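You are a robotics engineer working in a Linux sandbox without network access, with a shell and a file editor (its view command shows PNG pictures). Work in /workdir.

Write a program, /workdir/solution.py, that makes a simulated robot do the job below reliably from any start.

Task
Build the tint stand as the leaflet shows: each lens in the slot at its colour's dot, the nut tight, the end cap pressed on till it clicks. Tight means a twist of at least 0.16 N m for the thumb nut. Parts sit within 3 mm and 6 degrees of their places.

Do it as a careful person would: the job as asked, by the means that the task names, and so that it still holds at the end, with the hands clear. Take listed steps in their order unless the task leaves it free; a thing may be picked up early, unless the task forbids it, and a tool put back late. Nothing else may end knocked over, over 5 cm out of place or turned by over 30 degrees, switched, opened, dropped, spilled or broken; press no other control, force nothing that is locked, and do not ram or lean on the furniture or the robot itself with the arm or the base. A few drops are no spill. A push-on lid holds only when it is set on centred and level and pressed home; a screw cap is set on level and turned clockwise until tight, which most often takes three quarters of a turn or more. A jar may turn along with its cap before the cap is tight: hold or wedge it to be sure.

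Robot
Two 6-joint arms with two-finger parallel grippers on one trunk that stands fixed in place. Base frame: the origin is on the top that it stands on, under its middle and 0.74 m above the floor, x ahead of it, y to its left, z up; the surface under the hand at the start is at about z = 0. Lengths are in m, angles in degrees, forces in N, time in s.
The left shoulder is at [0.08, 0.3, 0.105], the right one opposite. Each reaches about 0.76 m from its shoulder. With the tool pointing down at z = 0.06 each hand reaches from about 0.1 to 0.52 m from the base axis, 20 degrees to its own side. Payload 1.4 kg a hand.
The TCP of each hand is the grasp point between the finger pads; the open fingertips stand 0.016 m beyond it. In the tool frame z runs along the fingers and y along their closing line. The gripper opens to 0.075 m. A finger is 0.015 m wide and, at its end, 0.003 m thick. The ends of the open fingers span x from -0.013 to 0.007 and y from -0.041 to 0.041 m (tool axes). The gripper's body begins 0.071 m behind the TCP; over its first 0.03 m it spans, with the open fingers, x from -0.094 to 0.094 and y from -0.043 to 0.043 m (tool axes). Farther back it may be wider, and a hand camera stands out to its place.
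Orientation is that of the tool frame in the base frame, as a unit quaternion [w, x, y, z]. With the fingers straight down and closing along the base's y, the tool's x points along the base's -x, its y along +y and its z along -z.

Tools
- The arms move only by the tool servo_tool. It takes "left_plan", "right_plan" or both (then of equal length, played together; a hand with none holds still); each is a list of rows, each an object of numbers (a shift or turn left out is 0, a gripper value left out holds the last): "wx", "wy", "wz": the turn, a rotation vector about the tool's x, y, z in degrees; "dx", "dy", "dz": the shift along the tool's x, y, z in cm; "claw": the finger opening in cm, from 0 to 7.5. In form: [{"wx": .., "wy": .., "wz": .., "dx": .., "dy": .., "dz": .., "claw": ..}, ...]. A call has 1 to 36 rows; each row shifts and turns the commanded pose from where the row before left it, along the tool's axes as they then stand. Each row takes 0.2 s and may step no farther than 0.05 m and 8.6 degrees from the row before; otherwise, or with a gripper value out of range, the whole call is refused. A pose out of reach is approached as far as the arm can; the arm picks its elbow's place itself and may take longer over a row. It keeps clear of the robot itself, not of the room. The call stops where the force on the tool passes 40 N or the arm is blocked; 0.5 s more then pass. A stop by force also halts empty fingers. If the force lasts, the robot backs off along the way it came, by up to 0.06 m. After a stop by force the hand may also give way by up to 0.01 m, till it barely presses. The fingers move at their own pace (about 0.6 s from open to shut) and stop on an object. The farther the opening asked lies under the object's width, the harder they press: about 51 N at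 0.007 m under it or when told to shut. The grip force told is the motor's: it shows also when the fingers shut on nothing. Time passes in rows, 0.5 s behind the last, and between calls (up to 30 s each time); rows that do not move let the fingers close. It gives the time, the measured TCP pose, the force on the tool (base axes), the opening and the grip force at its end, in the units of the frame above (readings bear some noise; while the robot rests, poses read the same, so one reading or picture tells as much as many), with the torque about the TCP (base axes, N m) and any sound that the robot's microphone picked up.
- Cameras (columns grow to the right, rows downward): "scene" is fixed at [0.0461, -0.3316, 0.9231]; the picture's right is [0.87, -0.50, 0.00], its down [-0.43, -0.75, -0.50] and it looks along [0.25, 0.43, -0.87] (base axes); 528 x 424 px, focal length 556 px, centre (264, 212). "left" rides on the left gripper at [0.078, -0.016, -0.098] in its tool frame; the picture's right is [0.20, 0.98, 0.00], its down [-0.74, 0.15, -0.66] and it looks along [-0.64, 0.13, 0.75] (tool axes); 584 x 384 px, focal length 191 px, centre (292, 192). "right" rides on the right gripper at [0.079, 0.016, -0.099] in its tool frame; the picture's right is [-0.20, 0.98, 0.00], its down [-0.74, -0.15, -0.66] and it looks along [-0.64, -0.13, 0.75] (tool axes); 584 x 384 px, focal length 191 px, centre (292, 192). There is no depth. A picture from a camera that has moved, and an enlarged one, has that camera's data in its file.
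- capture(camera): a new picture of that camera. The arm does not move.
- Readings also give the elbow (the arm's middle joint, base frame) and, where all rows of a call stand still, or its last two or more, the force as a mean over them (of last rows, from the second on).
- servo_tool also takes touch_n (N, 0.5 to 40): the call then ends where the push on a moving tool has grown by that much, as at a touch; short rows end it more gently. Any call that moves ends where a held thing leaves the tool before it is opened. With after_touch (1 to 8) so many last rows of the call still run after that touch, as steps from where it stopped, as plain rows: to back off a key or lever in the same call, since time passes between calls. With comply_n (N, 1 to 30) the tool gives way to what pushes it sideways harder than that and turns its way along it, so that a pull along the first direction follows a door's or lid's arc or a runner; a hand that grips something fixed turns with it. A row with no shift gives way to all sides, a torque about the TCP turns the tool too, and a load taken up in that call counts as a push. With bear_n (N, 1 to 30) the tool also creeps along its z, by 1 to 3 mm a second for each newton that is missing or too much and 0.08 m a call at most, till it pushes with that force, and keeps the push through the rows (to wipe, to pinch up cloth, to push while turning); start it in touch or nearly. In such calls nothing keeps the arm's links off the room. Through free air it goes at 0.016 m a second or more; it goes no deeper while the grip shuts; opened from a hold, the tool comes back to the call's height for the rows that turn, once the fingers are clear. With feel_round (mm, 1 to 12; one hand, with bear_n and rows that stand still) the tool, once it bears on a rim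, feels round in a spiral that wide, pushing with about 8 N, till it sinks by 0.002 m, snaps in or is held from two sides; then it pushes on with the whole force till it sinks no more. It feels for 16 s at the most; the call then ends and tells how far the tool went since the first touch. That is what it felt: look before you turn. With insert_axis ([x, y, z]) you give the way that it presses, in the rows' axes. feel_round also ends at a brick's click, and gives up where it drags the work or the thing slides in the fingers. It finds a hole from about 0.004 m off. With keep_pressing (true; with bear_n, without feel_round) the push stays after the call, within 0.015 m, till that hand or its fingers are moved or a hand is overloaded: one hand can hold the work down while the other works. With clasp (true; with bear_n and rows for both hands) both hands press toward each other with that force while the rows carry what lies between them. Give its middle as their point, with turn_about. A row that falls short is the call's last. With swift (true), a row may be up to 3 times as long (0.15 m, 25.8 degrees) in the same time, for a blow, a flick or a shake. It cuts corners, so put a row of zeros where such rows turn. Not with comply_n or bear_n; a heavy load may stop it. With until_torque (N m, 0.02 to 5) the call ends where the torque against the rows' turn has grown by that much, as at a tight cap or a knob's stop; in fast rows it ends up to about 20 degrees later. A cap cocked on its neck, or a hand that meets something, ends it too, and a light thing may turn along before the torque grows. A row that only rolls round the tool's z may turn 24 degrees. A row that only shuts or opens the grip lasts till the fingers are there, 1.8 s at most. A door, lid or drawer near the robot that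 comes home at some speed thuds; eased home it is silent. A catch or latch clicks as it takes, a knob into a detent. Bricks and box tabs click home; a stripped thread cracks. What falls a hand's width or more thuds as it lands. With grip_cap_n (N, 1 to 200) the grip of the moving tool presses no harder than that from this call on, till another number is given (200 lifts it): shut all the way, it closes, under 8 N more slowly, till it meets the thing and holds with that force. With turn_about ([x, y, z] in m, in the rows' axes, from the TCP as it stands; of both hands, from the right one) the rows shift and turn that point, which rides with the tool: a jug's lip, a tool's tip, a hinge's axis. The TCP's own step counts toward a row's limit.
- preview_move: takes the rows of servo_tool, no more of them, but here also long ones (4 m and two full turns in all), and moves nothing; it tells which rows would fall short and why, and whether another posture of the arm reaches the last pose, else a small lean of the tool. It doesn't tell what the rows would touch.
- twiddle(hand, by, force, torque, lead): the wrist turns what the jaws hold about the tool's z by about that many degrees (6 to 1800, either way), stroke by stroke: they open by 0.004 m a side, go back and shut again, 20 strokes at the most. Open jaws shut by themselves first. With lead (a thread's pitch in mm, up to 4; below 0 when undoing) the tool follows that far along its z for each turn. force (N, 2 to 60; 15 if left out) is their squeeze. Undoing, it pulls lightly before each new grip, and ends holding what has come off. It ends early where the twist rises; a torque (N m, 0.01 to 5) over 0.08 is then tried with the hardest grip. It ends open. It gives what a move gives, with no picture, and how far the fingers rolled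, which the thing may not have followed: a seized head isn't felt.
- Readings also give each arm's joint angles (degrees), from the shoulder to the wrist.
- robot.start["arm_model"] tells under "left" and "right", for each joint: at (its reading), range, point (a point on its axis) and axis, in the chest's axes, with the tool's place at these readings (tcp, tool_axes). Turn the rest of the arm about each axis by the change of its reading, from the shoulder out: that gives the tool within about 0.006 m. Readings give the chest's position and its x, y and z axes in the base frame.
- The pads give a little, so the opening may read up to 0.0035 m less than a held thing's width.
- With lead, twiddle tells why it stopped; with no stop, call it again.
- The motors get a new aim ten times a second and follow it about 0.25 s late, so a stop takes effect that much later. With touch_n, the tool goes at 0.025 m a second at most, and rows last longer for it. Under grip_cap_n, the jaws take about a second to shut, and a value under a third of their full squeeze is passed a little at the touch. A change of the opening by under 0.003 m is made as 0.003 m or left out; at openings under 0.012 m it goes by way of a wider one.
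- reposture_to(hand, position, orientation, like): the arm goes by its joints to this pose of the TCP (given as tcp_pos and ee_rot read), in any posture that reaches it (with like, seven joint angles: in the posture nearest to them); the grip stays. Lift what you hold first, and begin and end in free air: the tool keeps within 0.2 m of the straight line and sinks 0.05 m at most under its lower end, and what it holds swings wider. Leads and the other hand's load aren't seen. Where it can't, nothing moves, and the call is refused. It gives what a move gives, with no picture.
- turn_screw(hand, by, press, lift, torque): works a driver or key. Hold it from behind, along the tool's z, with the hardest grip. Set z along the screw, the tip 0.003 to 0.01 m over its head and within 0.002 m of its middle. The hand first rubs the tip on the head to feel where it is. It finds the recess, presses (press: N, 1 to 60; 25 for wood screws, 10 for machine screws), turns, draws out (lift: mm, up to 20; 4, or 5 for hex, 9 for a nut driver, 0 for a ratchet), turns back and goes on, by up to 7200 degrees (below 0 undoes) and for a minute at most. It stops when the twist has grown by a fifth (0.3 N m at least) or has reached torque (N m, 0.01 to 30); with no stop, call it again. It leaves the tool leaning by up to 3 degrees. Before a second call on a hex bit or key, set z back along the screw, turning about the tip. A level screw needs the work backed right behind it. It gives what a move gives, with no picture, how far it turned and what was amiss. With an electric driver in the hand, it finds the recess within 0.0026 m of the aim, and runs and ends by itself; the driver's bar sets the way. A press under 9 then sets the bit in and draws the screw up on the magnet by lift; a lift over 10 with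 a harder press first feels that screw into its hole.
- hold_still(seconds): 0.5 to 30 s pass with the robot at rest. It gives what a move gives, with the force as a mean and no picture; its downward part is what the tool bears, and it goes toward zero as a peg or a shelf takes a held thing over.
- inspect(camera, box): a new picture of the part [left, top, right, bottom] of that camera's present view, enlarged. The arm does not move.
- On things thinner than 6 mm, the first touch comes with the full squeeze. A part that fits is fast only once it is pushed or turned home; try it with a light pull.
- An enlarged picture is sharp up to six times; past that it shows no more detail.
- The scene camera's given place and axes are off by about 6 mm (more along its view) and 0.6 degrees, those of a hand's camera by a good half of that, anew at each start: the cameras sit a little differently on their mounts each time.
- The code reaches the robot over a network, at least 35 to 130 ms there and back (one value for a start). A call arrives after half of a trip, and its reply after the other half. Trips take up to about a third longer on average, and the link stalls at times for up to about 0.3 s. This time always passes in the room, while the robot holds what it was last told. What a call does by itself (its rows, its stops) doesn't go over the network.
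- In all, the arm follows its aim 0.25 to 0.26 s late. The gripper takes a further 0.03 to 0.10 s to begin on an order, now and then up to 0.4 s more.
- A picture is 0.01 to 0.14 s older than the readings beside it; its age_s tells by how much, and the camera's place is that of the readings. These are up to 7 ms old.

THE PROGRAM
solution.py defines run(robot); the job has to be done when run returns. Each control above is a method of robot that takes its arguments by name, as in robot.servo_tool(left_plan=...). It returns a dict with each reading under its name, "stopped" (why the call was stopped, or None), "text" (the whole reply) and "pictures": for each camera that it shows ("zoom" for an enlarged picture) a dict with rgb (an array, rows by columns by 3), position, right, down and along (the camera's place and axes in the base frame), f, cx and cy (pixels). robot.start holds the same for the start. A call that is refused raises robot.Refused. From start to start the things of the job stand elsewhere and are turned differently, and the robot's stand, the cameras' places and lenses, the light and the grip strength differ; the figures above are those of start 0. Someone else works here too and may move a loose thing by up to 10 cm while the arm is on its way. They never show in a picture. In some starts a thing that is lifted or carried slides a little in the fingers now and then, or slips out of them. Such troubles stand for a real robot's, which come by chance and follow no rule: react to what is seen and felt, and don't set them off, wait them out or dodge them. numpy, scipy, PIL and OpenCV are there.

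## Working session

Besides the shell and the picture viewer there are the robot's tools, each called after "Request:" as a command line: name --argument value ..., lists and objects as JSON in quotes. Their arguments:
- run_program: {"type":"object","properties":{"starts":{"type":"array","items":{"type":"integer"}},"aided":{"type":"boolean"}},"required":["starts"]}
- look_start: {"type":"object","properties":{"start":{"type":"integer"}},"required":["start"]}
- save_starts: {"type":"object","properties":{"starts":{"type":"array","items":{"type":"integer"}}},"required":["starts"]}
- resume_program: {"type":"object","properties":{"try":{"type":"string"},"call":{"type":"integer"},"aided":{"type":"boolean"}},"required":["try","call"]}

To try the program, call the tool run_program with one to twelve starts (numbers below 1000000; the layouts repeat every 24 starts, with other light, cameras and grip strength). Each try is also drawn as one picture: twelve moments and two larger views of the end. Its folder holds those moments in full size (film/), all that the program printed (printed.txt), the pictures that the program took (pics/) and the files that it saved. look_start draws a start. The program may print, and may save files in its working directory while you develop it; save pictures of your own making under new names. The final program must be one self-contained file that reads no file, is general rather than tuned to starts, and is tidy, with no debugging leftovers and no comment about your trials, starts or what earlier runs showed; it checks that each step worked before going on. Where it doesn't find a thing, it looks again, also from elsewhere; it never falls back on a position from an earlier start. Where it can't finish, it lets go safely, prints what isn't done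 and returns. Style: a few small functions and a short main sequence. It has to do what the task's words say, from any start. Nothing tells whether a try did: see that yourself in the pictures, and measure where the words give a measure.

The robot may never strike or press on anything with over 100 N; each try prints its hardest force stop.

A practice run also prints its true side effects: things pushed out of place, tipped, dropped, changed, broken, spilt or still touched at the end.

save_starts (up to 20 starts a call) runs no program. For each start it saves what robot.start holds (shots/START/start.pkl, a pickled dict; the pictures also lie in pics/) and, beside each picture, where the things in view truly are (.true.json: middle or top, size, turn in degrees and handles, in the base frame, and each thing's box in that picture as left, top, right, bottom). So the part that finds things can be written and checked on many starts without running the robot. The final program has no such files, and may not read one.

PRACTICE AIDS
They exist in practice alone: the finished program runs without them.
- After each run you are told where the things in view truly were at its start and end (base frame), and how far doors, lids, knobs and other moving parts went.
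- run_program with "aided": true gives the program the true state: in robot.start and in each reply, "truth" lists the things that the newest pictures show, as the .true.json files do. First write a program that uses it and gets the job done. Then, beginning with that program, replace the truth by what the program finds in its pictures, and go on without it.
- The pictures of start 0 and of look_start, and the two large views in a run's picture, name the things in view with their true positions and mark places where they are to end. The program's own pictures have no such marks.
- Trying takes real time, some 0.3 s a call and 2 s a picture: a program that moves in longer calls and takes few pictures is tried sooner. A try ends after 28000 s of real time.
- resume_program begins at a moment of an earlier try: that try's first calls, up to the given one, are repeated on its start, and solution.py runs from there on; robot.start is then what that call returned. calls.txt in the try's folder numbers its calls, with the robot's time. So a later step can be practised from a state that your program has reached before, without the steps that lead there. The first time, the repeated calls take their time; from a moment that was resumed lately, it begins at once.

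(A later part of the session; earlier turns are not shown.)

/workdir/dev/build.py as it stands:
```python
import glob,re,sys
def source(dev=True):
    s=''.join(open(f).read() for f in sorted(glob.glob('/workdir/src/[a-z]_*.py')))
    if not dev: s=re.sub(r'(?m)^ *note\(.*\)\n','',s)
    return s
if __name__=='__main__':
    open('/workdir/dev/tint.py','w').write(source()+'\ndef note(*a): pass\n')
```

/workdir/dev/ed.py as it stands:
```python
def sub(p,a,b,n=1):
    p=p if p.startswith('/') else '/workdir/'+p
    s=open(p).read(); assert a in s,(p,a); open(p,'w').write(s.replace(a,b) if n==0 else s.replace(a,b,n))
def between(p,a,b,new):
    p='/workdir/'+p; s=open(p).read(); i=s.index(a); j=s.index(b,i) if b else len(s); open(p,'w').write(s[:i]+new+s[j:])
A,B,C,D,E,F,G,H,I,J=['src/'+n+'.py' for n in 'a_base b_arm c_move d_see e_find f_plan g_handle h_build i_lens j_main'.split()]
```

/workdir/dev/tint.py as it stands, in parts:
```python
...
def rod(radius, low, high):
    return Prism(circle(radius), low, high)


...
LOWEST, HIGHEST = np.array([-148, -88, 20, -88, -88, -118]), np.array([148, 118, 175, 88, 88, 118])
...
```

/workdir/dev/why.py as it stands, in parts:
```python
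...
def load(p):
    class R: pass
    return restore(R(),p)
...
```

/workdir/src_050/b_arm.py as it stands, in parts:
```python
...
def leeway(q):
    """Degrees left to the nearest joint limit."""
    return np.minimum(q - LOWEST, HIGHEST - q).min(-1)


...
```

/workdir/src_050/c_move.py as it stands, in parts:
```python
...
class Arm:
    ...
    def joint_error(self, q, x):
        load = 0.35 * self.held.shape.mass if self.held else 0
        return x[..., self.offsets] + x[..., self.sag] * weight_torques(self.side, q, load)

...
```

```bash
cd /workdir; cat src/h_build.py src/i_lens.py src/j_main.py
```

```text
# ---------------------------------------------------------------- parts that go on the spindle

STUD = np.array([[0, 0, SHOULDER - 0.015], [0, 0, STUD_TOP]])
LOWEST_TIP = 0.124
THREAD_START, PITCH, CAP_SEAT = 0.178, 1.25 * MM, 0.189
FIRM_TWIST, LEAST_TWIST = 0.34, 0.28  # as read, which is with up to 0.12 N m of the wrist's friction


def facing(scene, arm):
    """The azimuth, in the stand's frame, at which an arm points straight at the stand."""
    x, y, _ = -origin(inv(scene.stand.pose()) @ arm_base(arm.side))
    return np.arctan2(y, x) / DEG


def flat_votes(picture, stand, yaws):
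    """How well the upright edges of the shaft show for each direction of its flat."""
    shape, nudges, votes = SHAPES["keyed stand"], shift(np.linspace(-1.2, 1.2, 13) * MM), []
    for pose in inv(picture.arm.camera()) @ stand.pose() @ turn("z", yaws):
        eye = origin(inv(pose))[None]
        edges = shape.edges(eye)
        edges = edges[(edges[:, 2] > 0.14) & (abs(edges[:, 5]) > 0.9)]
        edges = edges[~shape.solids[1].hides(edges[:, :3], eye, -0.15 * MM)]
        votes.append((picture.support(moved(nudges @ pose, edges), 1.2) - 0.4).sum(1).max())
    return np.array(votes)


def find_flat(scene):
    """Looks at the shaft from six sides to tell which way its flat faces."""
    stand, yaws, votes = scene.stand, np.arange(0, 360, 4), 0
    for arm in scene.arms:
        arm.grip(0.075)
        for aside in -35, 0, 35:
            travel(scene, arm, arm.reading(stand.pose() @ grasps(stand.shape, facing(scene, arm) + aside) @ shift(z=-0.075)))
            confirm(scene, arm, stand)
            votes = votes + flat_votes(scene.zoom(arm, apply(stand.pose(), STUD), 0.005), stand, yaws)
        park(scene, arm)
    note("flat lead", votes.max() - votes[abs((yaws - yaws[votes.argmax()] + 180) % 360 - 180) > 15].max())
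    scene.belief.put(stand, None, lambda x: stand.pose(x) @ turn("z", yaws[votes.argmax()]), spread(0.5, 0, 0, 2))
    stand.shape = SHAPES["keyed stand"]


def clear_station(scene):
    """A spot for the stand that both arms reach well; parts that are in the way are moved off."""
    spots, parts = grid((0.225, -0.03), (0.251, 0.031), 0.005), scene.all(*DOTS, *SMALL_TONES)
    gaps = [free_gap(scene, spots, [(part.solids()[:1], 0.078 if part.kind in ("collar", "large tier") else 0.115)]) for part in parts]
    fixed = free_gap(scene, spots, [(thing.solids()[:1], 0.13) for thing in scene.all("rack", "leaflet")])
    best = ((np.array(gaps) < 0).sum(0) - 100 * np.minimum(fixed, 0) + 40 * norm(spots - STATION, axis=1)).argmin()
    note("station", spots[best], fixed[best], [str(p) for p, gap in zip(parts, gaps) if gap[best] < 0])
    for part, gap in zip(parts, gaps):
        if gap[best] < 0:
            carry_to(scene, part, vacant_spot(scene, part, spots[best]))
    return spots[best]


def set_up_stand(scene, stand):
    """Puts the stand between the arms, squarely turned, so that they reach every slot."""
    station = clear_station(scene)
    for _ in range(4):
        keyed = stand.shape is SHAPES["keyed stand"]
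        if keyed or norm(origin(stand.pose())[:2] - station) > 0.03:
            carry_to(scene, stand, station, np.arange(-180, 180, 90) if keyed else AZIMUTHS)
        find_flat(scene)
        note("stand at", origin(stand.pose()), bearing(stand.pose()))
        if norm(origin(stand.pose())[:2] - station) < 0.008 and abs((bearing(stand.pose()) + 45) % 90 - 45) < 5:
            return
    raise Trouble("the stand does not stay squarely")


def spindle(scene):
    """The stand and the parts threaded on it."""
    return [scene.stand, *scene.children(scene.stand)]


def stack(scene):
    return [thing for thing in scene.found() if thing.root() is scene.stand]


def height_of(scene, part):
    return origin(inv(scene.stand.pose()) @ part.pose())[2]


def seat_of(scene, part):
    """The height at which a part rests on those threaded before it."""
    return PLATE + sum(round(other.shape.height, 3) for other in scene.children(scene.stand) if other is not part)


def bring_over_stud(scene, part, lowest):
    """Fetches a part to above the stud; gives the arm and the part's turn in the stand's frame."""
    places = [scene.stand.pose() @ shift(z=z) for z in (STUD_TOP + 0.012, lowest)]
    yaws = np.zeros(1) if part.kind in DOTS else AZIMUTHS
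    try:
        arm, grasp, turned = plan(scene, part, places, yaws, spindle(scene))
    except Trouble:
        carry_to(scene, part, vacant_spot(scene, part, STATION), bearing(part.pose()) + np.r_[-120:-70:15, 75:125:15])
        arm, grasp, turned = plan(scene, part, places, yaws, spindle(scene))
    pick(scene, arm, part, grasp)
    travel(scene, arm, arm.reading(arm.tool_for(places[0] @ turned)))
    return arm, turned


def line_up(scene, arm, base, place, marks):
    """Brings the held part to a place in the frame of a base, looking with both cameras at it and at marks of the base."""
    part = arm.held
    scene.belief.loosen(part.slot, IN_HAND / 2)
    for _ in range(4):
        around = np.r_[apply(base.pose(), marks), apply(part.pose(), part.shape.corners)]
        seen = [look(scene, eye, base, part, around=around) for eye in (arm, scene.other(arm))]
        if not all(any(results) for results in zip(*seen)):
            check_hold(scene, arm)
            confirm(scene, scene.other(arm), base)
        off = norm(origin(base.pose() @ place) - origin(part.pose()))
        note("line up", (untwist(inv(base.pose() @ place) @ part.pose()) * np.repeat([1000, 1 / DEG], 3)).round(1))
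        arm.reach(arm.tool_for(base.pose() @ place), 0.008, 0.8 * MM)
        if off < 0.004:
            return


def goes_down(scene, arm, place, depth):
    """Lowers the held part from a place in the stand's frame; goes back up if that is blocked."""
    start = scene.stand.pose() @ place
    short = arm.push(arm.tool_for(start), arm.tool_for(shift(z=-depth) @ start), stride=0.004)
    note("down", origin(place), short * 1000, arm.reply[arm.name + "_wrist_force"])
    if short[2] < -1.6 * MM:
        arm.push(arm.tool_for(start))
    return short[2] >= -1.6 * MM


def leave_on_spindle(scene, arm, place, doubt):
    """Lets go of the held part and checks that it has come to this place in the stand's frame."""
    part = arm.held
    scene.belief.put(part, scene.stand, place, doubt)
    scene.belief.loosen(scene.stand.slot, NUDGED / 2)
    let_go(arm, part)
    seen = look_twice(scene, part)
    park(scene, arm)
    if not any(seen + look_twice(scene, part)):
        raise Trouble(f"the {part} is not seen on its seat")


def thread(scene, part):
    """Slides a part onto the spindle, as far as the hand can go with it, and lets it run down to its seat."""
    stand, seat = scene.stand, seat_of(scene, part)
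    lens_tops = [height_of(scene, lens) + lens.shape.height + 0.009 for lens in scene.all("lens") if lens.root() is stand]
    lowest = max(max([LOWEST_TIP, *lens_tops]) - part.shape.grip, seat + 0.002)
    arm, turned = bring_over_stud(scene, part, lowest)
    aside = 1.3 * MM if part.kind in DOTS else 0
    for attempt in range(7):
        place = shift(*[aside, 0] + scene.random.normal(0, 0.3 * MM * attempt, 2), STUD_TOP + 0.005) @ turned
        line_up(scene, arm, stand, place, STUD)
        if goes_down(scene, arm, place, 0.014):
            break
    else:
        raise Trouble(f"the {part} does not go over the stud")
    arm.reach(arm.tool_for(stand.pose() @ shift(aside, 0, SHOULDER + 0.005) @ turned), 0.006, 0.002)
    for attempt in range(14):
        dither = twist(scene.random.normal(0, min(attempt, 4) * spread(0.25, 0, 0, 1.2)))
        if goes_down(scene, arm, shift(z=SHOULDER + 0.004) @ dither @ turned, 0.012):
            break
    else:
        raise Trouble(f"the {part} does not go over the shaft")
    short = arm.push(arm.tool_for(stand.pose() @ shift(z=lowest) @ turned), stride=0.006)
    note("slid", short * 1000, arm.reply[arm.name + "_wrist_force"])
    leave_on_spindle(scene, arm, shift(z=seat) @ turned, spread(0.3, 0.3, 0.3, 3))


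# ---------------------------------------------------------------- nut and cap

def press_onto_stud(scene, part, height, force):
    """Feels a close-fitting part onto the stud, down to about this height."""
    arm, turned = bring_over_stud(scene, part, height)
    stand, hover = scene.stand, shift(z=STUD_TOP + 0.004) @ turned
    for _ in range(5):
        line_up(scene, arm, stand, hover, STUD)
        arm.push(arm.tool_for(stand.pose() @ shift(z=-0.003) @ hover), stride=0.004)
        heard = arm.feel_down(force, 4)
        scene.belief.loosen(arm.wobble, 2 * WOBBLE)
        look_twice(scene, stand, part, around=apply(stand.pose(), STUD))
        off = origin(inv(stand.pose()) @ part.pose()) - [0, 0, height]
        note("FELT", off * 1000, heard, arm.reply["stopped"])
        if norm(off[:2]) < 0.005 and off[2] < 0.004:
            return arm, heard
        arm.push(arm.tool_for(shift(z=STUD_TOP + 0.004 - height - off[2]) @ part.pose()))
    raise Trouble(f"the {part} does not go onto the stud")


def grip_nut(scene, arm, nut, step):
    """Swings the open fingers back round the nut and grips it; gives the rows of a clockwise stroke."""
    azimuths = facing(scene, arm) + np.arange(54, -55, -step)
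    sinking = height_of(scene, nut) + PITCH * (azimuths - azimuths[0]) / 360
    tools = scene.stand.pose() @ shift(z=sinking) @ grasps(nut.shape, azimuths)
    behind = -bearing(arm.pose() @ inv(tools[0]))
    back = azimuths[0] - behind * (1 - eased(abs(behind) / 7)[:, 0])
    arm.play(arm.reading(scene.stand.pose() @ shift(z=sinking[0]) @ grasps(nut.shape, back)))
    arm.rebase()
    arm.grip(0)
    if abs(arm.width - nut.shape.width + MM) > 0.003:
        raise Trouble("missed the nut")
    return arm.reading(tools[1:])


def stroke(scene, arm, nut, carefully):
    """Turns the nut by one stroke; tells whether it resisted or, when done carefully, whether it is tight."""
    rows, start, twists = grip_nut(scene, arm, nut, 3 if carefully else 6), arm.pose(), [0]
    if carefully:
        for row in rows:
            arm.play(row[None])
            twists.append(arm.reply[arm.name + "_ft_torque"][2])
            if min(twists[-2:]) > FIRM_TWIST:
                break
        firm = np.minimum(twists[1:], twists[:-1]).max() > LEAST_TWIST
    else:
        firm = arm.play(rows, rest=1, until_torque=0.15)
    turned = -bearing(arm.pose() @ inv(start))
    note("stroke", firm, turned, arm.width, arm.reply[arm.name + "_ft_torque"], arm.reply[arm.name + "_wrist_force"], twists)
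    arm.grip(0.04)
    scene.belief.put(nut, scene.stand, shift(z=height_of(scene, nut) - PITCH * turned / 360), spread(0.2, 0.7, 0.5, 0))
    scene.belief.loosen(scene.stand.slot, spread(0.4, 0, 0, 0.5))
    return firm


def screw_on(scene, nut):
    """Starts the nut on its thread and turns it down until it is tight on the drum."""
    if nut.parent is not scene.stand:
        arm, _ = press_onto_stud(scene, nut, THREAD_START, 6)
        leave_on_spindle(scene, arm, shift(z=THREAD_START), spread(0.3, 2, 1, 0))
    arm = min(scene.arms, key=lambda arm: norm(origin(arm_base(arm.side)) - origin(nut.pose())))
    tool = scene.stand.pose() @ shift(z=height_of(scene, nut)) @ grasps(nut.shape, facing(scene, arm))
    arm.grip(0.04)
    travel(scene, arm, arm.reading(tool @ nut.shape.back))
    look_twice(scene, scene.stand, nut, around=apply(scene.stand.pose(), STUD))
    arm.reach(scene.stand.pose() @ shift(z=height_of(scene, nut)) @ grasps(nut.shape, facing(scene, arm)))
    for count in range(45):
        tight = stroke(scene, arm, nut, False) and stroke(scene, arm, nut, True)
        if tight or count % 3 == 0:
            look(scene, arm, nut)
            note("H", height_of(scene, nut))
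        if tight:
            break
    let_go(arm, nut, 0.04)
    park(scene, arm)
    if not tight or height_of(scene, nut) > seat_of(scene, nut) + 0.0025:
        raise Trouble("the nut does not come down tight")


def press_on(scene, cap):
    """Presses the cap onto the stud until it clicks."""
    arm, heard = press_onto_stud(scene, cap, CAP_SEAT, 28)
    for _ in range(3):
        before = origin(arm.pose())
        heard = arm.feel_down(30, 1) or heard
        note("again", heard, (origin(arm.pose()) - before) * 1000, arm.reply["text"][-250:])
        if heard:
            break
    leave_on_spindle(scene, arm, shift(z=CAP_SEAT), spread(0.3, 1.5, 1, 0))
    note("cap at", height_of(scene, cap))
    if not heard:
        raise Trouble("the cap did not click")


# ---------------------------------------------------------------- lenses

LEANS = [28, 14, 42, 0]


def slot_places(tier, colour):
    """The poses, in a tier's frame, of a lens in the free slots of this colour, either way round."""
    slots = spokes(tier.kind)[np.array(DOTS[tier.kind]) == colour] @ shift(SLOT_RADIUS[tier.kind], 0, PLATE - SLOT_DEPTH)
    return [slot @ turn("z", way) for slot in slots for way in (90, -90)]


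def leaning(slot, pitch, along, across, height):
    """A lens over its slot, leaning outward and so that one corner of its tab comes first."""
    inward = np.sign(inv(slot)[..., 1, 3])
    return slot @ shift(0.009 + along, across, height) @ turn("y", pitch) @ turn("x", inward * pitch * 0.6) @ shift(-0.009)


def free_slots(scene, lens, tier):
    taken = [origin(other.place) for other in scene.children(tier) if other is not lens]
    return np.array([slot for slot in slot_places(tier, lens.colour) if all(norm(origin(slot) - spot) > 0.01 for spot in taken)])


def rate_slots(scene, arm, lens, tier, slots, grasp):
    """How well the arm can seat a lens, held by this grasp, at each pose."""
    places = [leaning(slots, 7, -2 * MM, 0, SLOT_DEPTH + 0.005), slots]
    return rate_tools(scene, arm, lens, [tier.pose() @ place @ grasp for place in places], stack(scene))


def fetch_lens(scene, lens, tier, slots):
    """Picks a lens with the arm, from the side and at the lean that suit one of its slots too."""
    scores = np.zeros((2, len(LEANS), 2))
    for a, k in np.ndindex(scores.shape[:2]):
        arm, poses = scene.arms[a], grasps(lens.shape, np.array([0, 180]), LEANS[k])
        scores[a, k] = rate_grasps(scene, arm, lens, poses) + rate_slots(scene, arm, lens, tier, slots, poses[0]).max() - 0.2 * k
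    note("lens scores", np.round(scores, 1).tolist())
    a, k, other_way = best_of(scores, f"move the {lens}")
    if other_way:
        scene.belief.put(lens, lens.parent, lambda x: lens.place @ twist(x[..., lens.slot]) @ turn("z", 180), np.zeros(6))
    pick(scene, scene.arms[a], lens, grasps(lens.shape, 0, LEANS[k]))


def slips_in(scene, arm, tier, slot, across):
    """Dips one corner of the tab into the slot, rights the lens and pushes it home; lifts it again if it stayed out."""
    lens = arm.held
    scene.belief.loosen(tier.slot, spread(0.2, 0.1, 0.2, 1.5))
    line_up(scene, arm, tier, leaning(slot, 7, -2 * MM, across, SLOT_DEPTH + 0.005), apply(slot, lens.shape.corners))
    steps = [(7, -2 * MM, across, 8 * MM), (6, 2 * MM, across, 7 * MM), (2, 1.5 * MM, 0, 4 * MM), (0, 0, 0, 0)]
    short = arm.push(*[arm.tool_for(tier.pose() @ leaning(slot, *step)) for step in steps], stride=0.002)
    scene.belief.loosen(tier.slot, spread(0.2, 0.3, 0.5, 1.5))
    scene.belief.loosen(arm.wobble, 2 * WOBBLE)
    seen = look_twice(scene, tier, lens, around=apply(lens.pose(), lens.shape.corners))
    off = origin(inv(tier.pose() @ slot) @ lens.pose())
    note("PECK", short * 1000, untwist(inv(tier.pose() @ slot) @ lens.pose()) * np.repeat([1000, 1 / DEG], 3), seen, arm.reply[arm.name + "_wrist_force"])
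    if off[2] > 2.5 * MM:
        arm.push(arm.tool_for(tier.pose() @ leaning(slot, 7, -2 * MM, 0, SLOT_DEPTH + 0.008)))
    scene.belief.loosen(arm.wobble, 2 * WOBBLE)
    return off[2] <= 2.5 * MM


def square_tier(scene, arm, tier):
    """Turns a tier, by the held lens in its slot, back to the middle of its play on the shaft."""
    for _ in range(3):
        stand = scene.stand.pose()
        back = turn("z", -bearing(inv(stand) @ tier.pose()))
        note("square", bearing(back))
        if abs(bearing(back)) < 2:
            return
        arm.step(before=stand @ back @ inv(stand))
        scene.belief.put(tier, scene.stand, lambda x: back @ tier.place @ twist(x[..., tier.slot]), SPUN)
        look_twice(scene, tier, around=apply(arm.held.pose(), arm.held.shape.corners))


def seat_lens(scene, lens):
    """Takes a lens to the slot at its colour's dot."""
    tier = next(tier for tier in scene.all(*DOTS) if lens.colour in DOTS[tier.kind])
    slots = free_slots(scene, lens, tier)
    if lens.parent not in scene.arms:
        fetch_lens(scene, lens, tier, slots)
    arm = lens.parent
    slot = slots[best_of(rate_slots(scene, arm, lens, tier, slots, inv(lens.pose()) @ arm.pose()), f"seat the {lens}")]
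    travel(scene, arm, arm.reading(arm.tool_for(tier.pose() @ leaning(slot, 7, -2 * MM, 0, 0.026))))
    if not any(slips_in(scene, arm, tier, slot, scene.random.normal(0, min(0.1 * k, 0.6) * MM)) for k in range(8)):
        raise Trouble(f"the {lens} does not go into its slot")
    square_tier(scene, arm, tier)
    scene.belief.put(lens, tier, slot, SEATED)
    let_go(arm, lens, 0.0135)
    seen = look_twice(scene, tier, lens, around=apply(lens.pose(), lens.shape.corners))[1]
    park(scene, arm)
    off = untwist(inv(tier.pose() @ slot) @ lens.pose())
    note("SEATED", seen, off * np.repeat([1000, 1 / DEG], 3))
    if not (seen or look_twice(scene, lens)[0]) or norm(off[:3]) > 2.5 * MM or norm(off[3:]) > 8 * DEG:
        raise Trouble(f"the {lens} does not sit right")


# ---------------------------------------------------------------- the job

LEAFLET = [(set_up_stand, "stand"), (thread, "collar"), (thread, "large tier"),
           *[(seat_lens, colour) for colour in ("blue", "teal", "green", "yellow", "pink", "purple", "orange", "red")],
           (thread, "spacer"), (thread, "small tier"),
           *[(seat_lens, colour) for colour in ("brown", "brown", "grey", "grey")],
           (thread, "spacer"), (thread, "drum"), (screw_on, "nut"), (press_on, "cap")]


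def withdraw(scene, arm):
    """Takes a hand clear of whatever it was working on."""
    part = arm.held
    if not arm.empty():
        x, y, z = origin(inv(scene.stand.pose()) @ part.pose())
        threaded = part is not scene.stand and np.hypot(x, y) < 0.015
        arm.step(before=shift(z=max(STUD_TOP + 0.01 - z, 0) if threaded else 0.015))
        return
    if part:
        part.place, arm.held = None, None
    if origin(arm.pose())[2] < 0.22:
        arm.grip(min(arm.width + 0.01, 0.075))
        arm.step(after=shift(z=-0.04))


def recover(scene):
    """Frees the hands, as far as that is safe, and finds again what has been lost."""
    for arm in scene.arms:
        withdraw(scene, arm)
        if arm.held and arm.held.kind != "lens":
            put_aside(scene, arm)
        park(scene, arm)
    if scene.stand.known():
        scene.belief.loosen(scene.stand.slot, NUDGED)
        look_twice(scene, *spindle(scene)[:3], around=apply(scene.stand.pose(), scene.stand.shape.corners))
    survey(scene)


def get_ready(scene):
    wake(scene)
    survey(scene, thorough=True)
    name_lenses(scene)


def persist(scene, step, *parts):
    """Tries a step, and again after tidying up, a few times."""
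    for scene.troubles in range(5):
        try:
            if scene.troubles:
                recover(scene)
            return step(scene, *parts)
        except (Trouble, scene.arms[0].robot.Refused) as trouble:
            note("!! trouble", trouble)
            reason = trouble
    raise Trouble(reason)


def run(robot):
    scene, done = Scene(robot), []
    try:
        persist(scene, get_ready)
        for step, name in LEAFLET:
            part = next(thing for thing in scene.things if name in (thing.kind, thing.colour) and thing not in done)
            persist(scene, step, part)
            done.append(part)
            note("DONE", part, scene, done)
        print("The tint stand is built.")
    except Trouble as trouble:
        print(f"Stopped: {trouble}. Not done: {', '.join(name for _, name in LEAFLET[len(done):])}.")
```

```bash
cd /workdir; cat dev/harness.py; cat dev/why.py dev/why3.py; cat tmp.py; ls dev
```

```text
"""dev harness: logs, overlays, checkpoints"""
import sys,os,pickle,time,json,traceback
sys.path.insert(0,'/workdir/dev')
os.environ['OMP_NUM_THREADS']='1'; os.environ['OPENBLAS_NUM_THREADS']='1'
import tint; from tint import *
from mot import watchdog
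cv2.setNumThreads(1)
np.set_printoptions(precision=4,suppress=True,linewidth=200)
LOG=None; G={'n':0,'t':0,'truth':[],'pic':0,'t0':time.time(),'scene':None}
def note(*a):
    if a[0]=='DONE':
        a[2].done=a[3]; checkpoint(a[2],'DONE '+str(a[1]))
        if a[1].kind!='lens': note('   stack',[(t['name'],t['centre'],t['yaw'],t['tilt']) for t in G['truth'] if t['name'] in('spindle base','large tier','small tier')])
        return
    if a[0] in('H','square','SEATED'): a=a+([(t['name'][:5],t['yaw']) for t in G['truth'] if t['name'] in('spindle base','large tier','small tier','name drum','tier spacer') and abs(t['centre'][1])<.03],[t['tilt'] for t in G['truth'] if t['name']=='sample lens' and t['centre'][2]>.05])
    print('[%d %.0fs]'%(G['n'],G['t']),*a,file=LOG,flush=True)
tint.note=note
NAMES={'stand':'spindle base','collar':'foot collar','large tier':'large tier','small tier':'small tier','lens':'sample lens','spacer':'tier spacer','drum':'name drum','nut':'thumb nut','cap':'end cap','rack':'sample holder'}
def centre(thing,x=None):
    return apply(thing.pose(x),np.array([[0,0,thing.shape.height/2]]))[0]
def truth_of(thing,x=None):
    c=centre(thing,x); T=[t for t in G['truth'] if NAMES.get(thing.kind,'?') in t['name']]
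    return min(T,key=lambda t:norm(np.array(t['centre'])-c)) if T else None
def terr(thing,x=None):
    t=truth_of(thing,x)
    if t is None: return ''
    return 'err %s dyaw %.0f tilt %s z %s'%(((centre(thing,x)-t['centre'])*1000).round(1),(bearing(thing.pose(x))-t['yaw']+90+180)%360-180,t['tilt'],t['foot_top_z'])
class Wrap:
    def __init__(s,robot): s._r=robot; s.start=robot.start; s.Refused=robot.Refused
    def __getattr__(s,name):
        f=getattr(s._r,name)
        def call(**k):
            r=f(**k); G['n']+=1; G['t']=r.get('time',G['t'])
            if r.get('truth') is not None: G['truth']=r['truth']
            h=[l for l in r.get('text','').split('\n') if 'heard' in l]
            if h: note(*h)
            return r
        return call
def draw(scene,picture,thing,x,text):
    im=picture.rgb.copy()
    e=scene.visible_edges(picture,thing,x); u=picture.pixels(apply(inv(picture.arm.camera(x))@thing.pose(x),e[:,:3]))
    for a in u.round().astype(int): cv2.circle(im,tuple(a.tolist()),1,(0,255,0),-1)
    cv2.putText(im,text,(4,20),0,.6,(255,0,0),2); return im
_fit=Scene.fit
def fit(scene,picture,thing,*a):
    before=thing.pose()
    q,x,P=_fit(scene,picture,thing,*a)
    if thing in scene.things and (q or 0)>(.4 if G.get('survey') else -1):
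        G['pic']+=1; name='%04d_%03d_%s'%(G['n'],G['pic'],thing.kind.replace(' ','_'))
        note('  fit',picture.arm.name,thing,q and round(q,2),'moved',(untwist(inv(before)@thing.pose(x))*np.repeat([1000,1/DEG],3)).round(1),terr(thing,x))
        if q is not None:
            cv2.imwrite('ov/'+name+'.jpg',draw(scene,picture,thing,x,'%d %s %.2f'%(G['n'],thing,q))[...,::-1])
            if G.get('raw'): pickle.dump(dict(rgb=picture.rgb,f=picture.f,c=picture.centre,cam=picture.arm.camera(x),pose=thing.pose(x),kind=thing.kind),open('ov/'+name+'.pkl','wb'))
    return q,x,P
Scene.fit=fit
_play=Arm.play
def play(arm,path,*a,**k):
    a0=arm.aim
    try: return _play(arm,path,*a,**k)
    finally:
        with open('plays.jsonl','a') as f: f.write(json.dumps(dict(n=G['n'],side=arm.side,a0=a0.tolist(),aim=arm.aim.tolist(),cmd=inverse(arm.side,arm.sent).tolist(),q=arm.q.tolist(),h=arm.heading.tolist(),tag=G.get('tag'),F=arm.reply[arm.name+'_wrist_force'],ja=arm.reply[arm.name+'_joint angles'],el=arm.reply[arm.name+'_elbow'],pos=arm.reply[arm.name+'_tcp_pos'],rot=arm.reply[arm.name+'_ee_rot']))+'\n')
Arm.play=play
def traced(name,quiet=False):
    f=getattr(tint,name)
    def g(*a,**k):
        note(name,*[str(getattr(v,'name',v)) for v in a if isinstance(v,(Thing,Arm,str))])
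        old=G.get('survey'); G['survey']=quiet or old
        try: return f(*a,**k)
        except Trouble as e: note('!! Trouble in',name,e); raise
        finally: G['survey']=old
    setattr(tint,name,g)
def checkpoint(scene,tag,extra=None):
    R=[a.robot for a in scene.arms]; rep=[a.reply for a in scene.arms]
    for a in scene.arms: a.robot=None; a.reply={k:v for k,v in a.reply.items() if k!='pictures'}
    pickle.dump((scene,G['n'],extra),open('ck_%d.pkl'%G['n'],'wb')); note('CHECKPOINT',G['n'],tag,'real %.0f cpu %.0f'%(time.time()-G['t0'],time.process_time()))
    for a,r,p in zip(scene.arms,R,rep): a.robot=r; a.reply=p
def restore(robot,path):
    scene,n,extra=pickle.load(open(path,'rb')); G['n']=n
    for a in scene.arms: a.robot=robot
    scene.troubles=0
    for t in scene.things:
        t.shape=SHAPES['keyed stand' if t.kind=='stand' and len(t.shape.marks)>2 else t.kind]
    return scene
def begin(robot,sec):
    global LOG
    watchdog(sec); LOG=open('log.txt','w'); os.makedirs('ov',exist_ok=True)
    for n in ('pick','set_down','park','carry_to','thread','seat_lens','screw_on','press_on','recover','put_aside','find_flat'):
        if hasattr(tint,n): traced(n)
    traced('survey',True)
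    return Wrap(robot)

def go_on(robot,path):
    scene=restore(robot,path); done=scene.done
    for step,name in LEAFLET[len(done):]:
        part=next(t for t in scene.things if name in (t.kind,t.colour) and t not in done)
        tint.persist(scene,step,part); done.append(part); note('DONE',part,scene,done)
import sys; sys.path.insert(0,'/workdir/dev')
from harness import *
def load(p):
    class R: pass
    return restore(R(),p)
if __name__=='__main__':
  import glob
  for s in (1,2,3,4,5):
    for p in sorted(glob.glob('/workdir/runs/049_start%d/ck_*.pkl'%s),key=lambda p:int(p.split('_')[-1][:-4])):
        scene=load(p)
        if len(scene.done)==3: break
    st=scene.all('small tier')[0]; scene.belief.put(st,scene.stand,shift(z=.086),np.zeros(6))
    out=[]
    for lens in scene.all('lens'):
        tier=next(t for t in scene.all(*DOTS) if lens.colour in DOTS[t.kind]); slots=free_slots(scene,lens,tier)
        best=[]
        for sl in (slots,) if len(slots)==2 else (slots[:2],slots[2:]):
            sc=np.array([[rate_grasps(scene,arm,lens,grasps(lens.shape,np.array([0,180]),l))+rate_slots(scene,arm,lens,tier,sl,grasps(lens.shape,0,l)).max() for l in LEANS] for arm in scene.arms])
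            best.append('%.1f/%d'%(sc.max(),np.isfinite(sc).sum()))
        out.append(lens.colour+' '+','.join(best))
    print(s,out)
import sys,glob; sys.path.insert(0,'/workdir/dev')
from why import *
def last(d): return sorted(glob.glob('/workdir/runs/%s/ck_*.pkl'%d),key=lambda p:int(p.split('_')[-1][:-4]))
def topview(scene,path):
    im=np.full((800,1500,3),255,np.uint8)
    P=lambda p:(np.c_[750-p[:,1]*1000,760-p[:,0]*1000]).astype(np.int32)
    for t in scene.found():
        for s,pose in t.solids():
            c=apply(pose,s.corners); cv2.polylines(im,[cv2.convexHull(P(c))],True,(0,0,0),1)
        if t.kind!='lens': cv2.putText(im,t.kind,tuple(P(origin(t.pose())[None])[0].tolist()),0,.5,(0,0,255),1)
    for s,pose in scene.fixtures():
        c=apply(pose,s.corners); cv2.polylines(im,[cv2.convexHull(P(c))],True,(255,0,0),1)
    cv2.putText(im,path,(10,30),0,.8,(0,0,0),2)
    return im
if __name__=='__main__':
    import vis
    ims=[]
    for s in (0,4,6,7,8,9):
        p=last('050_start%d'%s)[0]; scene=load(p); ims.append(topview(scene,p[14:]))
        print(s,[(t.kind,origin(t.pose())[:2].round(3).tolist()) for t in scene.things if t.kind!='lens'])
    vis.sheet(ims,2,'/workdir/tmp.png',.62)
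import sys; sys.path.insert(0,'/workdir/dev')
from ed import *
between(A,'def leeway(q):','def weight_torques','')
sub(A,"rod(0.055, -0.105, 0.05)]","rod(0.068, -0.105, 0.05)]")
sub(B,'''    def reading(self, tool):''','''    def leeway(self, q):
        """Degrees left to each joint's limits, which hold for its reading and for its true angle."""
        true = q + self.joint_error(q, self.belief.mean)
        return np.minimum(np.minimum(q, true) - LOWEST, HIGHEST - np.maximum(q, true))

    def allowed(self, q):
        """Whether the robot's own check of its body lets the arm take these readings."""
        tools = np.r_[self.sent[None], forward(self.side, np.linspace(self.aim, q, 5)[1:])[-1]]
        rows = [dict(zip(ROW_KEYS, step)) for step in (untwist(inv(tools[:-1]) @ tools[1:]) * ROW_UNITS).tolist()]
        text = self.robot.preview_move(**{self.name + "_plan": rows})["text"]
        note("preview", q.round(), text[:200])
        return "row 4" not in text

    def reading(self, tool):''')
sub(B,'''-0.45 * np.maximum(q[..., 3] - HIGHEST[3] + 2.5, 0))''','''0.45 * np.minimum(self.leeway(q)[..., 3] - 2.5, 0))''')
sub(F,'''    eased_q = q.copy()
    eased_q[:, len(exact):, 3] -= 12
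    slack, scores = leeway(eased_q).min(1), np.full(len(q), -np.inf)
''','''    leeway = arm.leeway(q)
    leeway[:, len(exact):, 3] += 12
    slack, scores = leeway.min((1, 2)), np.full(len(q), -np.inf)
''')
open('/workdir/'+F).read()
__pycache__
bench.py
build.py
cal1.pkl
cal1.py
cal2.py
collect.py
dims.py
dims2.py
ed.py
exp.py
exp2.py
full.py
gen1.py
harness.py
j4.py
kin.py
layouts.pkl
meas.py
meas2.py
meas3.py
mot.py
poses1.pkl
refine.py
sv.py
t1.py
t2.py
tint.py
truth12.py
vis.py
why.py
why2.py
why3.py
```

```bash
cd /workdir; cat > tmp.py <<'EOF'
import sys; sys.path.insert(0,'/workdir/dev')
from ed import *
between(B,'def leeway(q):','def weight_torques','')
sub(B,"rod(0.055, -0.105, 0.05)]","rod(0.07, -0.105, 0.05)]")
sub(C,'''    def reading(self, tool):''','''    def leeway(self, q):
        """Degrees left to each joint's limits, which hold for its reading and for its true angle."""
        true = q + self.joint_error(q, self.belief.mean)
        return np.minimum(np.minimum(q, true) - LOWEST, HIGHEST - np.maximum(q, true))

    def reading(self, tool):''')
sub(C,'''-0.45 * np.maximum(q[..., 3] - HIGHEST[3] + 2.5, 0))''','''0.45 * np.minimum(self.leeway(q)[..., 3] - 2.5, 0) * (q[..., 3] > 0))''')
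sub(F,'''    eased_q = q.copy()
    eased_q[:, len(exact):, 3] -= 12
    slack, scores = leeway(eased_q).min(1), np.full(len(q), -np.inf)
''','''    leeway = arm.leeway(q)
    leeway[:, len(exact):, 3] += 12
    slack, scores = leeway.min((1, 2)), np.full(len(q), -np.inf)
''')
EOF
python3 tmp.py; python3 dev/build.py; grep -n -i -E 'slip|left the|no longer|thud|!!|stop' runs/049_start2/log.txt runs/050_start2/log.txt | cut -c1-330 | head -40; ls runs/050_start2 | head -30
```

```text
runs/049_start2/log.txt:94:[129 241s] !! Trouble in pick the stand does not sit right in the hand
runs/049_start2/log.txt:95:[129 241s] !! Trouble in carry_to the stand does not sit right in the hand
runs/049_start2/log.txt:96:[129 241s] !! trouble the stand does not sit right in the hand
runs/049_start2/log.txt:181:[255 468s] heard: thud
runs/049_start2/log.txt:717:[814 1415s] stop time: 1415.3
runs/049_start2/log.txt:738:[814 1415s] !! trouble the left arm was stopped: out of reach
runs/049_start2/log.txt:740:[815 1416s] stop time: 1416.3
runs/049_start2/log.txt:761:[815 1416s] !! Trouble in recover the left arm was stopped: out of reach
runs/049_start2/log.txt:762:[815 1416s] !! trouble the left arm was stopped: out of reach
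runs/049_start2/log.txt:764:[816 1417s] stop time: 1417.4
runs/049_start2/log.txt:785:[816 1417s] !! Trouble in recover the left arm was stopped: out of reach
runs/049_start2/log.txt:786:[816 1417s] !! trouble the left arm was stopped: out of reach
runs/049_start2/log.txt:788:[817 1418s] stop time: 1418.4
runs/049_start2/log.txt:809:[817 1418s] !! Trouble in recover the left arm was stopped: out of reach
runs/049_start2/log.txt:810:[817 1418s] !! trouble the left arm was stopped: out of reach
runs/049_start2/log.txt:812:[818 1420s] stop time: 1419.6
runs/049_start2/log.txt:833:[818 1420s] !! Trouble in recover the left arm was stopped: out of reach
runs/049_start2/log.txt:834:[818 1420s] !! trouble the left arm was stopped: out of reach
runs/050_start2/log.txt:151:[243 431s] heard: thud
runs/050_start2/log.txt:471:[539 939s] !! trouble the pink lens does not go into its slot
runs/050_start2/log.txt:592:[632 1094s] !! trouble the pink lens does not go into its slot
runs/050_start2/log.txt:996:[1062 1810s] stop time: 1810.0
runs/050_start2/log.txt:1016:stopped in row 7 (left hand): the held thing left the tool; the commanded pose is now the measured one
runs/050_start2/log.txt:1017:[1062 1810s] !! Trouble in pick the left arm was stopped: stopped in row 7 (left hand): the held thing left the tool; the commanded pose is now the measured one
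runs/050_start2/log.txt:1018:[1062 1810s] !! trouble the left arm was stopped: stopped in row 7 (left hand): the held thing left the tool; the commanded pose is now the measured one
runs/050_start2/log.txt:1111:[1214 2261s] stop time: 2261.2
runs/050_start2/log.txt:1131:stopped in row 19 (right hand): the torque grew by the amount asked; the commanded pose is now the measured one
runs/050_start2/log.txt:1162:[1256 2327s] FELT [-0.9675  0.2376  1.9075] True stopped in row 3 (right hand): it sank and bears again, or is held from two sides; the commanded pose is now the measured one
calls.txt
ck_1023.pkl
ck_1054.pkl
ck_1231.pkl
ck_1264.pkl
ck_214.pkl
ck_249.pkl
ck_277.pkl
ck_306.pkl
ck_363.pkl
ck_404.pkl
ck_449.pkl
ck_671.pkl
ck_700.pkl
ck_729.pkl
ck_756.pkl
ck_787.pkl
ck_838.pkl
ck_885.pkl
ck_919.pkl
ck_947.pkl
ck_993.pkl
film
film.png
log.txt
ov
pics
plays.jsonl
printed.txt
solution.py
```

```bash
cd /workdir; python3 - <<'EOF'
import pickle,numpy as np
L=pickle.load(open('dev/layouts.pkl','rb'))
for s,(th,col) in L.items():
    print(s,[(k[:6],round(x,2),round(y,2),round(a)) for k,x,y,a in th])
EOF
cat shots/0/pics/000_scene.true.json | head -c 1500
```

```text
0 [('large ', 0.16, 0.47, 24), ('small ', 0.12, 0.08, -25), ('rack', 0.45, -0.14, 91), ('rack', 0.41, 0.38, 114), ('stand', 0.3, 0.17, 53), ('leafle', 0.53, 0.1, -3), ('collar', 0.23, 0.03, -15), ('spacer', 0.31, -0.09, -38), ('spacer', 0.14, -0.14, 0), ('drum', 0.46, 0.15, 0), ('nut', 0.34, -0.18, 0), ('cap', 0.3, -0.28, 0)]
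1 [('large ', 0.25, 0.21, -108), ('small ', 0.18, -0.35, -12), ('rack', 0.46, 0.1, 94), ('rack', 0.46, -0.34, 67), ('stand', 0.35, -0.12, -34), ('leafle', 0.53, 0.01, -3), ('collar', 0.36, 0.02, 0), ('spacer', 0.14, -0.2, 0), ('spacer', 0.3, -0.52, 0), ('drum', 0.54, 0.3, 0), ('nut', 0.31, -0.28, 0), ('cap', 0.28, -0.43, 0)]
2 [('large ', 0.28, 0.43, 5), ('small ', 0.43, 0.15, 141), ('rack', 0.42, 0.46, 87), ('rack', 0.47, -0.07, 88), ('stand', 0.18, 0.19, -10), ('leafle', 0.54, 0.15, 1), ('collar', 0.23, 0.08, 105), ('spacer', 0.32, 0.16, 0), ('spacer', 0.28, -0.29, 0), ('drum', 0.56, 0.46, 0), ('nut', 0.3, 0.01, 53), ('cap', 0.34, -0.11, 0)]
3 [('large ', 0.26, 0.16, -104), ('small ', 0.18, -0.31, -76), ('rack', 0.42, 0.3, 90), ('rack', 0.51, -0.3, 105), ('stand', 0.29, -0.07, -93), ('leafle', 0.51, 0.08, 2), ('collar', 0.31, -0.28, 0), ('spacer', 0.15, 0.03, 45), ('spacer', 0.38, -0.48, 0), ('drum', 0.2, 0.33, 0), ('nut', 0.41, -0.17, 0), ('cap', 0.27, -0.37, 0)]
4 [('large ', 0.23, 0.22, 134), ('small ', 0.2, -0.21, -122), ('rack', 0.45, 0.21, 80), ('rack', 0.47, -0.27, 89), ('stand', 0.25, -0.03, -116), ('leafle', 0.54, -0.02, 0), ('collar', 0.22, -0.38, 0), ('spacer', 0.36, -0.17, 0), ('spacer', 0.55, -0.28, 0), ('drum', 0.47, 0.02, 0), ('nut', 0.35, -0.24, 0), ('cap', 0.34, -0.4, 0)]
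5 [('large ', 0.28, 0.21, 157), ('small ', 0.19, -0.25, -39), ('rack', 0.47, 0.14, 90), ('rack', 0.46, -0.4, 121), ('stand', 0.28, -0.07, -31), ('leafle', 0.53, -0.07, -1), ('collar', 0.47, -0.03, 0), ('spacer', 0.42, -0.14, 0), ('spacer', 0.22, -0.4, 0), ('drum', 0.15, -0.02, -53), ('nut', 0.41, -0.22, 0), ('cap', 0.27, -0.43, 0)]
6 [('large ', 0.23, 0.14, -24), ('small ', 0.18, -0.22, -77), ('rack', 0.35, -0.26, 107), ('rack', 0.41, 0.23, 90), ('stand', 0.2, -0.06, -179), ('leafle', 0.47, -0.1, 2), ('collar', 0.13, -0.4, 0), ('spacer', 0.18, -0.49, 0), ('spacer', 0.27, -0.38, 0), ('drum', 0.38, -0.03, 0), ('nut', 0.2, -0.32, 0), ('cap', 0.35, -0.4, 0)]
7 [('large ', 0.26, 0.17, -5), ('small ', 0.28, -0.17, 168), ('rack', 0.44, 0.25, 79), ('rack', 0.42, -0.32, 75), ('stand', 0.22, -0.01, -75), ('leafle', 0.52, 0.0, 1), ('collar', 0.44, -0.12, 0), ('spacer', 0.21, -0.28, 0), ('spacer', 0.29, -0.45, 0), ('drum', 0.37, -0.04, 0), ('nut', 0.15, -0.3, 0), ('cap', 0.24, -0.33, 0)]
8 [('large ', 0.16, 0.53, 74), ('small ', 0.26, -0.01, -43), ('rack', 0.49, -0.03, 102), ('rack', 0.39, 0.52, 64), ('stand', 0.32, 0.21, -214), ('leafle', 0.53, 0.33, 1), ('collar', 0.44, 0.25, 0), ('spacer', 0.47, 0.12, 0), ('spacer', 0.33, -0.08, 0), ('drum', 0.47, 0.64, 0), ('nut', 0.36, -0.0, 0), ('cap', 0.22, -0.11, 0)]
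9 [('large ', 0.25, 0.14, -158), ('small ', 0.16, -0.09, 128), ('rack', 0.42, 0.22, 90), ('rack', 0.42, -0.38, 91), ('stand', 0.44, -0.18, -257), ('leafle', 0.54, -0.13, -1), ('collar', 0.61, -0.4, 0), ('spacer', 0.35, -0.06, 0), ('spacer', 0.28, -0.18, 0), ('drum', 0.44, 0.09, 0), ('nut', 0.33, -0.42, 0), ('cap', 0.22, -0.48, 0)]
10 [('large ', 0.14, 0.07, 85), ('small ', 0.26, -0.1, 133), ('rack', 0.43, -0.12, 87), ('rack', 0.39, 0.4, 88), ('stand', 0.31, 0.17, -167), ('leafle', 0.49, 0.08, 2), ('collar', 0.33, 0.05, 0), ('spacer', 0.18, -0.21, 0), ('spacer', 0.1, -0.07, 0), ('drum', 0.14, 0.22, 0), ('nut', 0.35, -0.2, 0), ('cap', 0.37, -0.28, 0)]
11 [('large ', 0.22, 0.15, -119), ('small ', 0.23, -0.33, 145), ('rack', 0.47, 0.3, 76), ('rack', 0.42, -0.31, 89), ('stand', 0.2, -0.06, -77), ('leafle', 0.54, 0.0, -2), ('collar', 0.56, -0.28, 0), ('spacer', 0.37, -0.1, 0), ('spacer', 0.43, -0.43, 0), ('drum', 0.43, 0.08, 0), ('nut', 0.34, -0.38, 0), ('cap', 0.33, -0.31, 0)]
{"time_s": 0.0, "things": [{"name": "spindle base", "centre": [0.302, 0.169, 0.1], "size": [0.12, 0.12, 0.199], "yaw": 143.0, "tilt": 0, "foot_top_z": [0.0, 0.199], "box": [221, 133, 283, 224]}, {"name": "foot collar", "centre": [0.24, 0.038, 0.007], "size": [0.04, 0.04, 0.014], "yaw": -78.0, "tilt": 0, "foot_top_z": [0.0, 0.014], "box": [246, 251, 268, 274]}, {"name": "sample lens", "centre": [0.488, -0.188, 0.031], "size": [0.042, 0.004, 0.05], "yaw": -88.0, "tilt": 0, "foot_top_z": [0.006, 0.057], "box": [438, 284, 457, 307]}, {"name": "sample lens", "centre": [0.423, 0.321, 0.031], "size": [0.042, 0.004, 0.05], "yaw": -65.0, "tilt": 0, "foot_top_z": [0.006, 0.057], "box": [259, 101, 276, 119]}, {"name": "sample lens", "centre": [0.439, -0.131, 0.031], "size": [0.042, 0.004, 0.05], "yaw": -88.0, "tilt":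 0, "foot_top_z": [0.006, 0.057], "box": [396, 271, 413, 293]}, {"name": "sample lens", "centre": [0.442, 0.394, 0.031], "size": [0.042, 0.004, 0.05], "yaw": -65.0, "tilt": 0, "foot_top_z": [0.006, 0.057], "box": [254, 79, 267, 93]}, {"name": "sample lens", "centre": [0.485, -0.072, 0.031], "size": [0.042, 0.004, 0.05], "yaw": -88.0, "tilt": 0, "foot_top_z": [0.006, 0.057], "box": [397, 233, 414, 254]}, {"name": "sample lens", "centre": [0.374, 0.427, 0.031], "size": [0.042, 0.004, 0.05], "yaw": -65.0, "tilt": 0, "foot_top_z": [0.006, 0.057], "box": [216, 77, 232, 94]}, {"name": "sample lens", "centre": [0.44, -0.189, 0.031], "size": [0.042, 0.004, 0.05], "yaw": -88.0, "tilt
```

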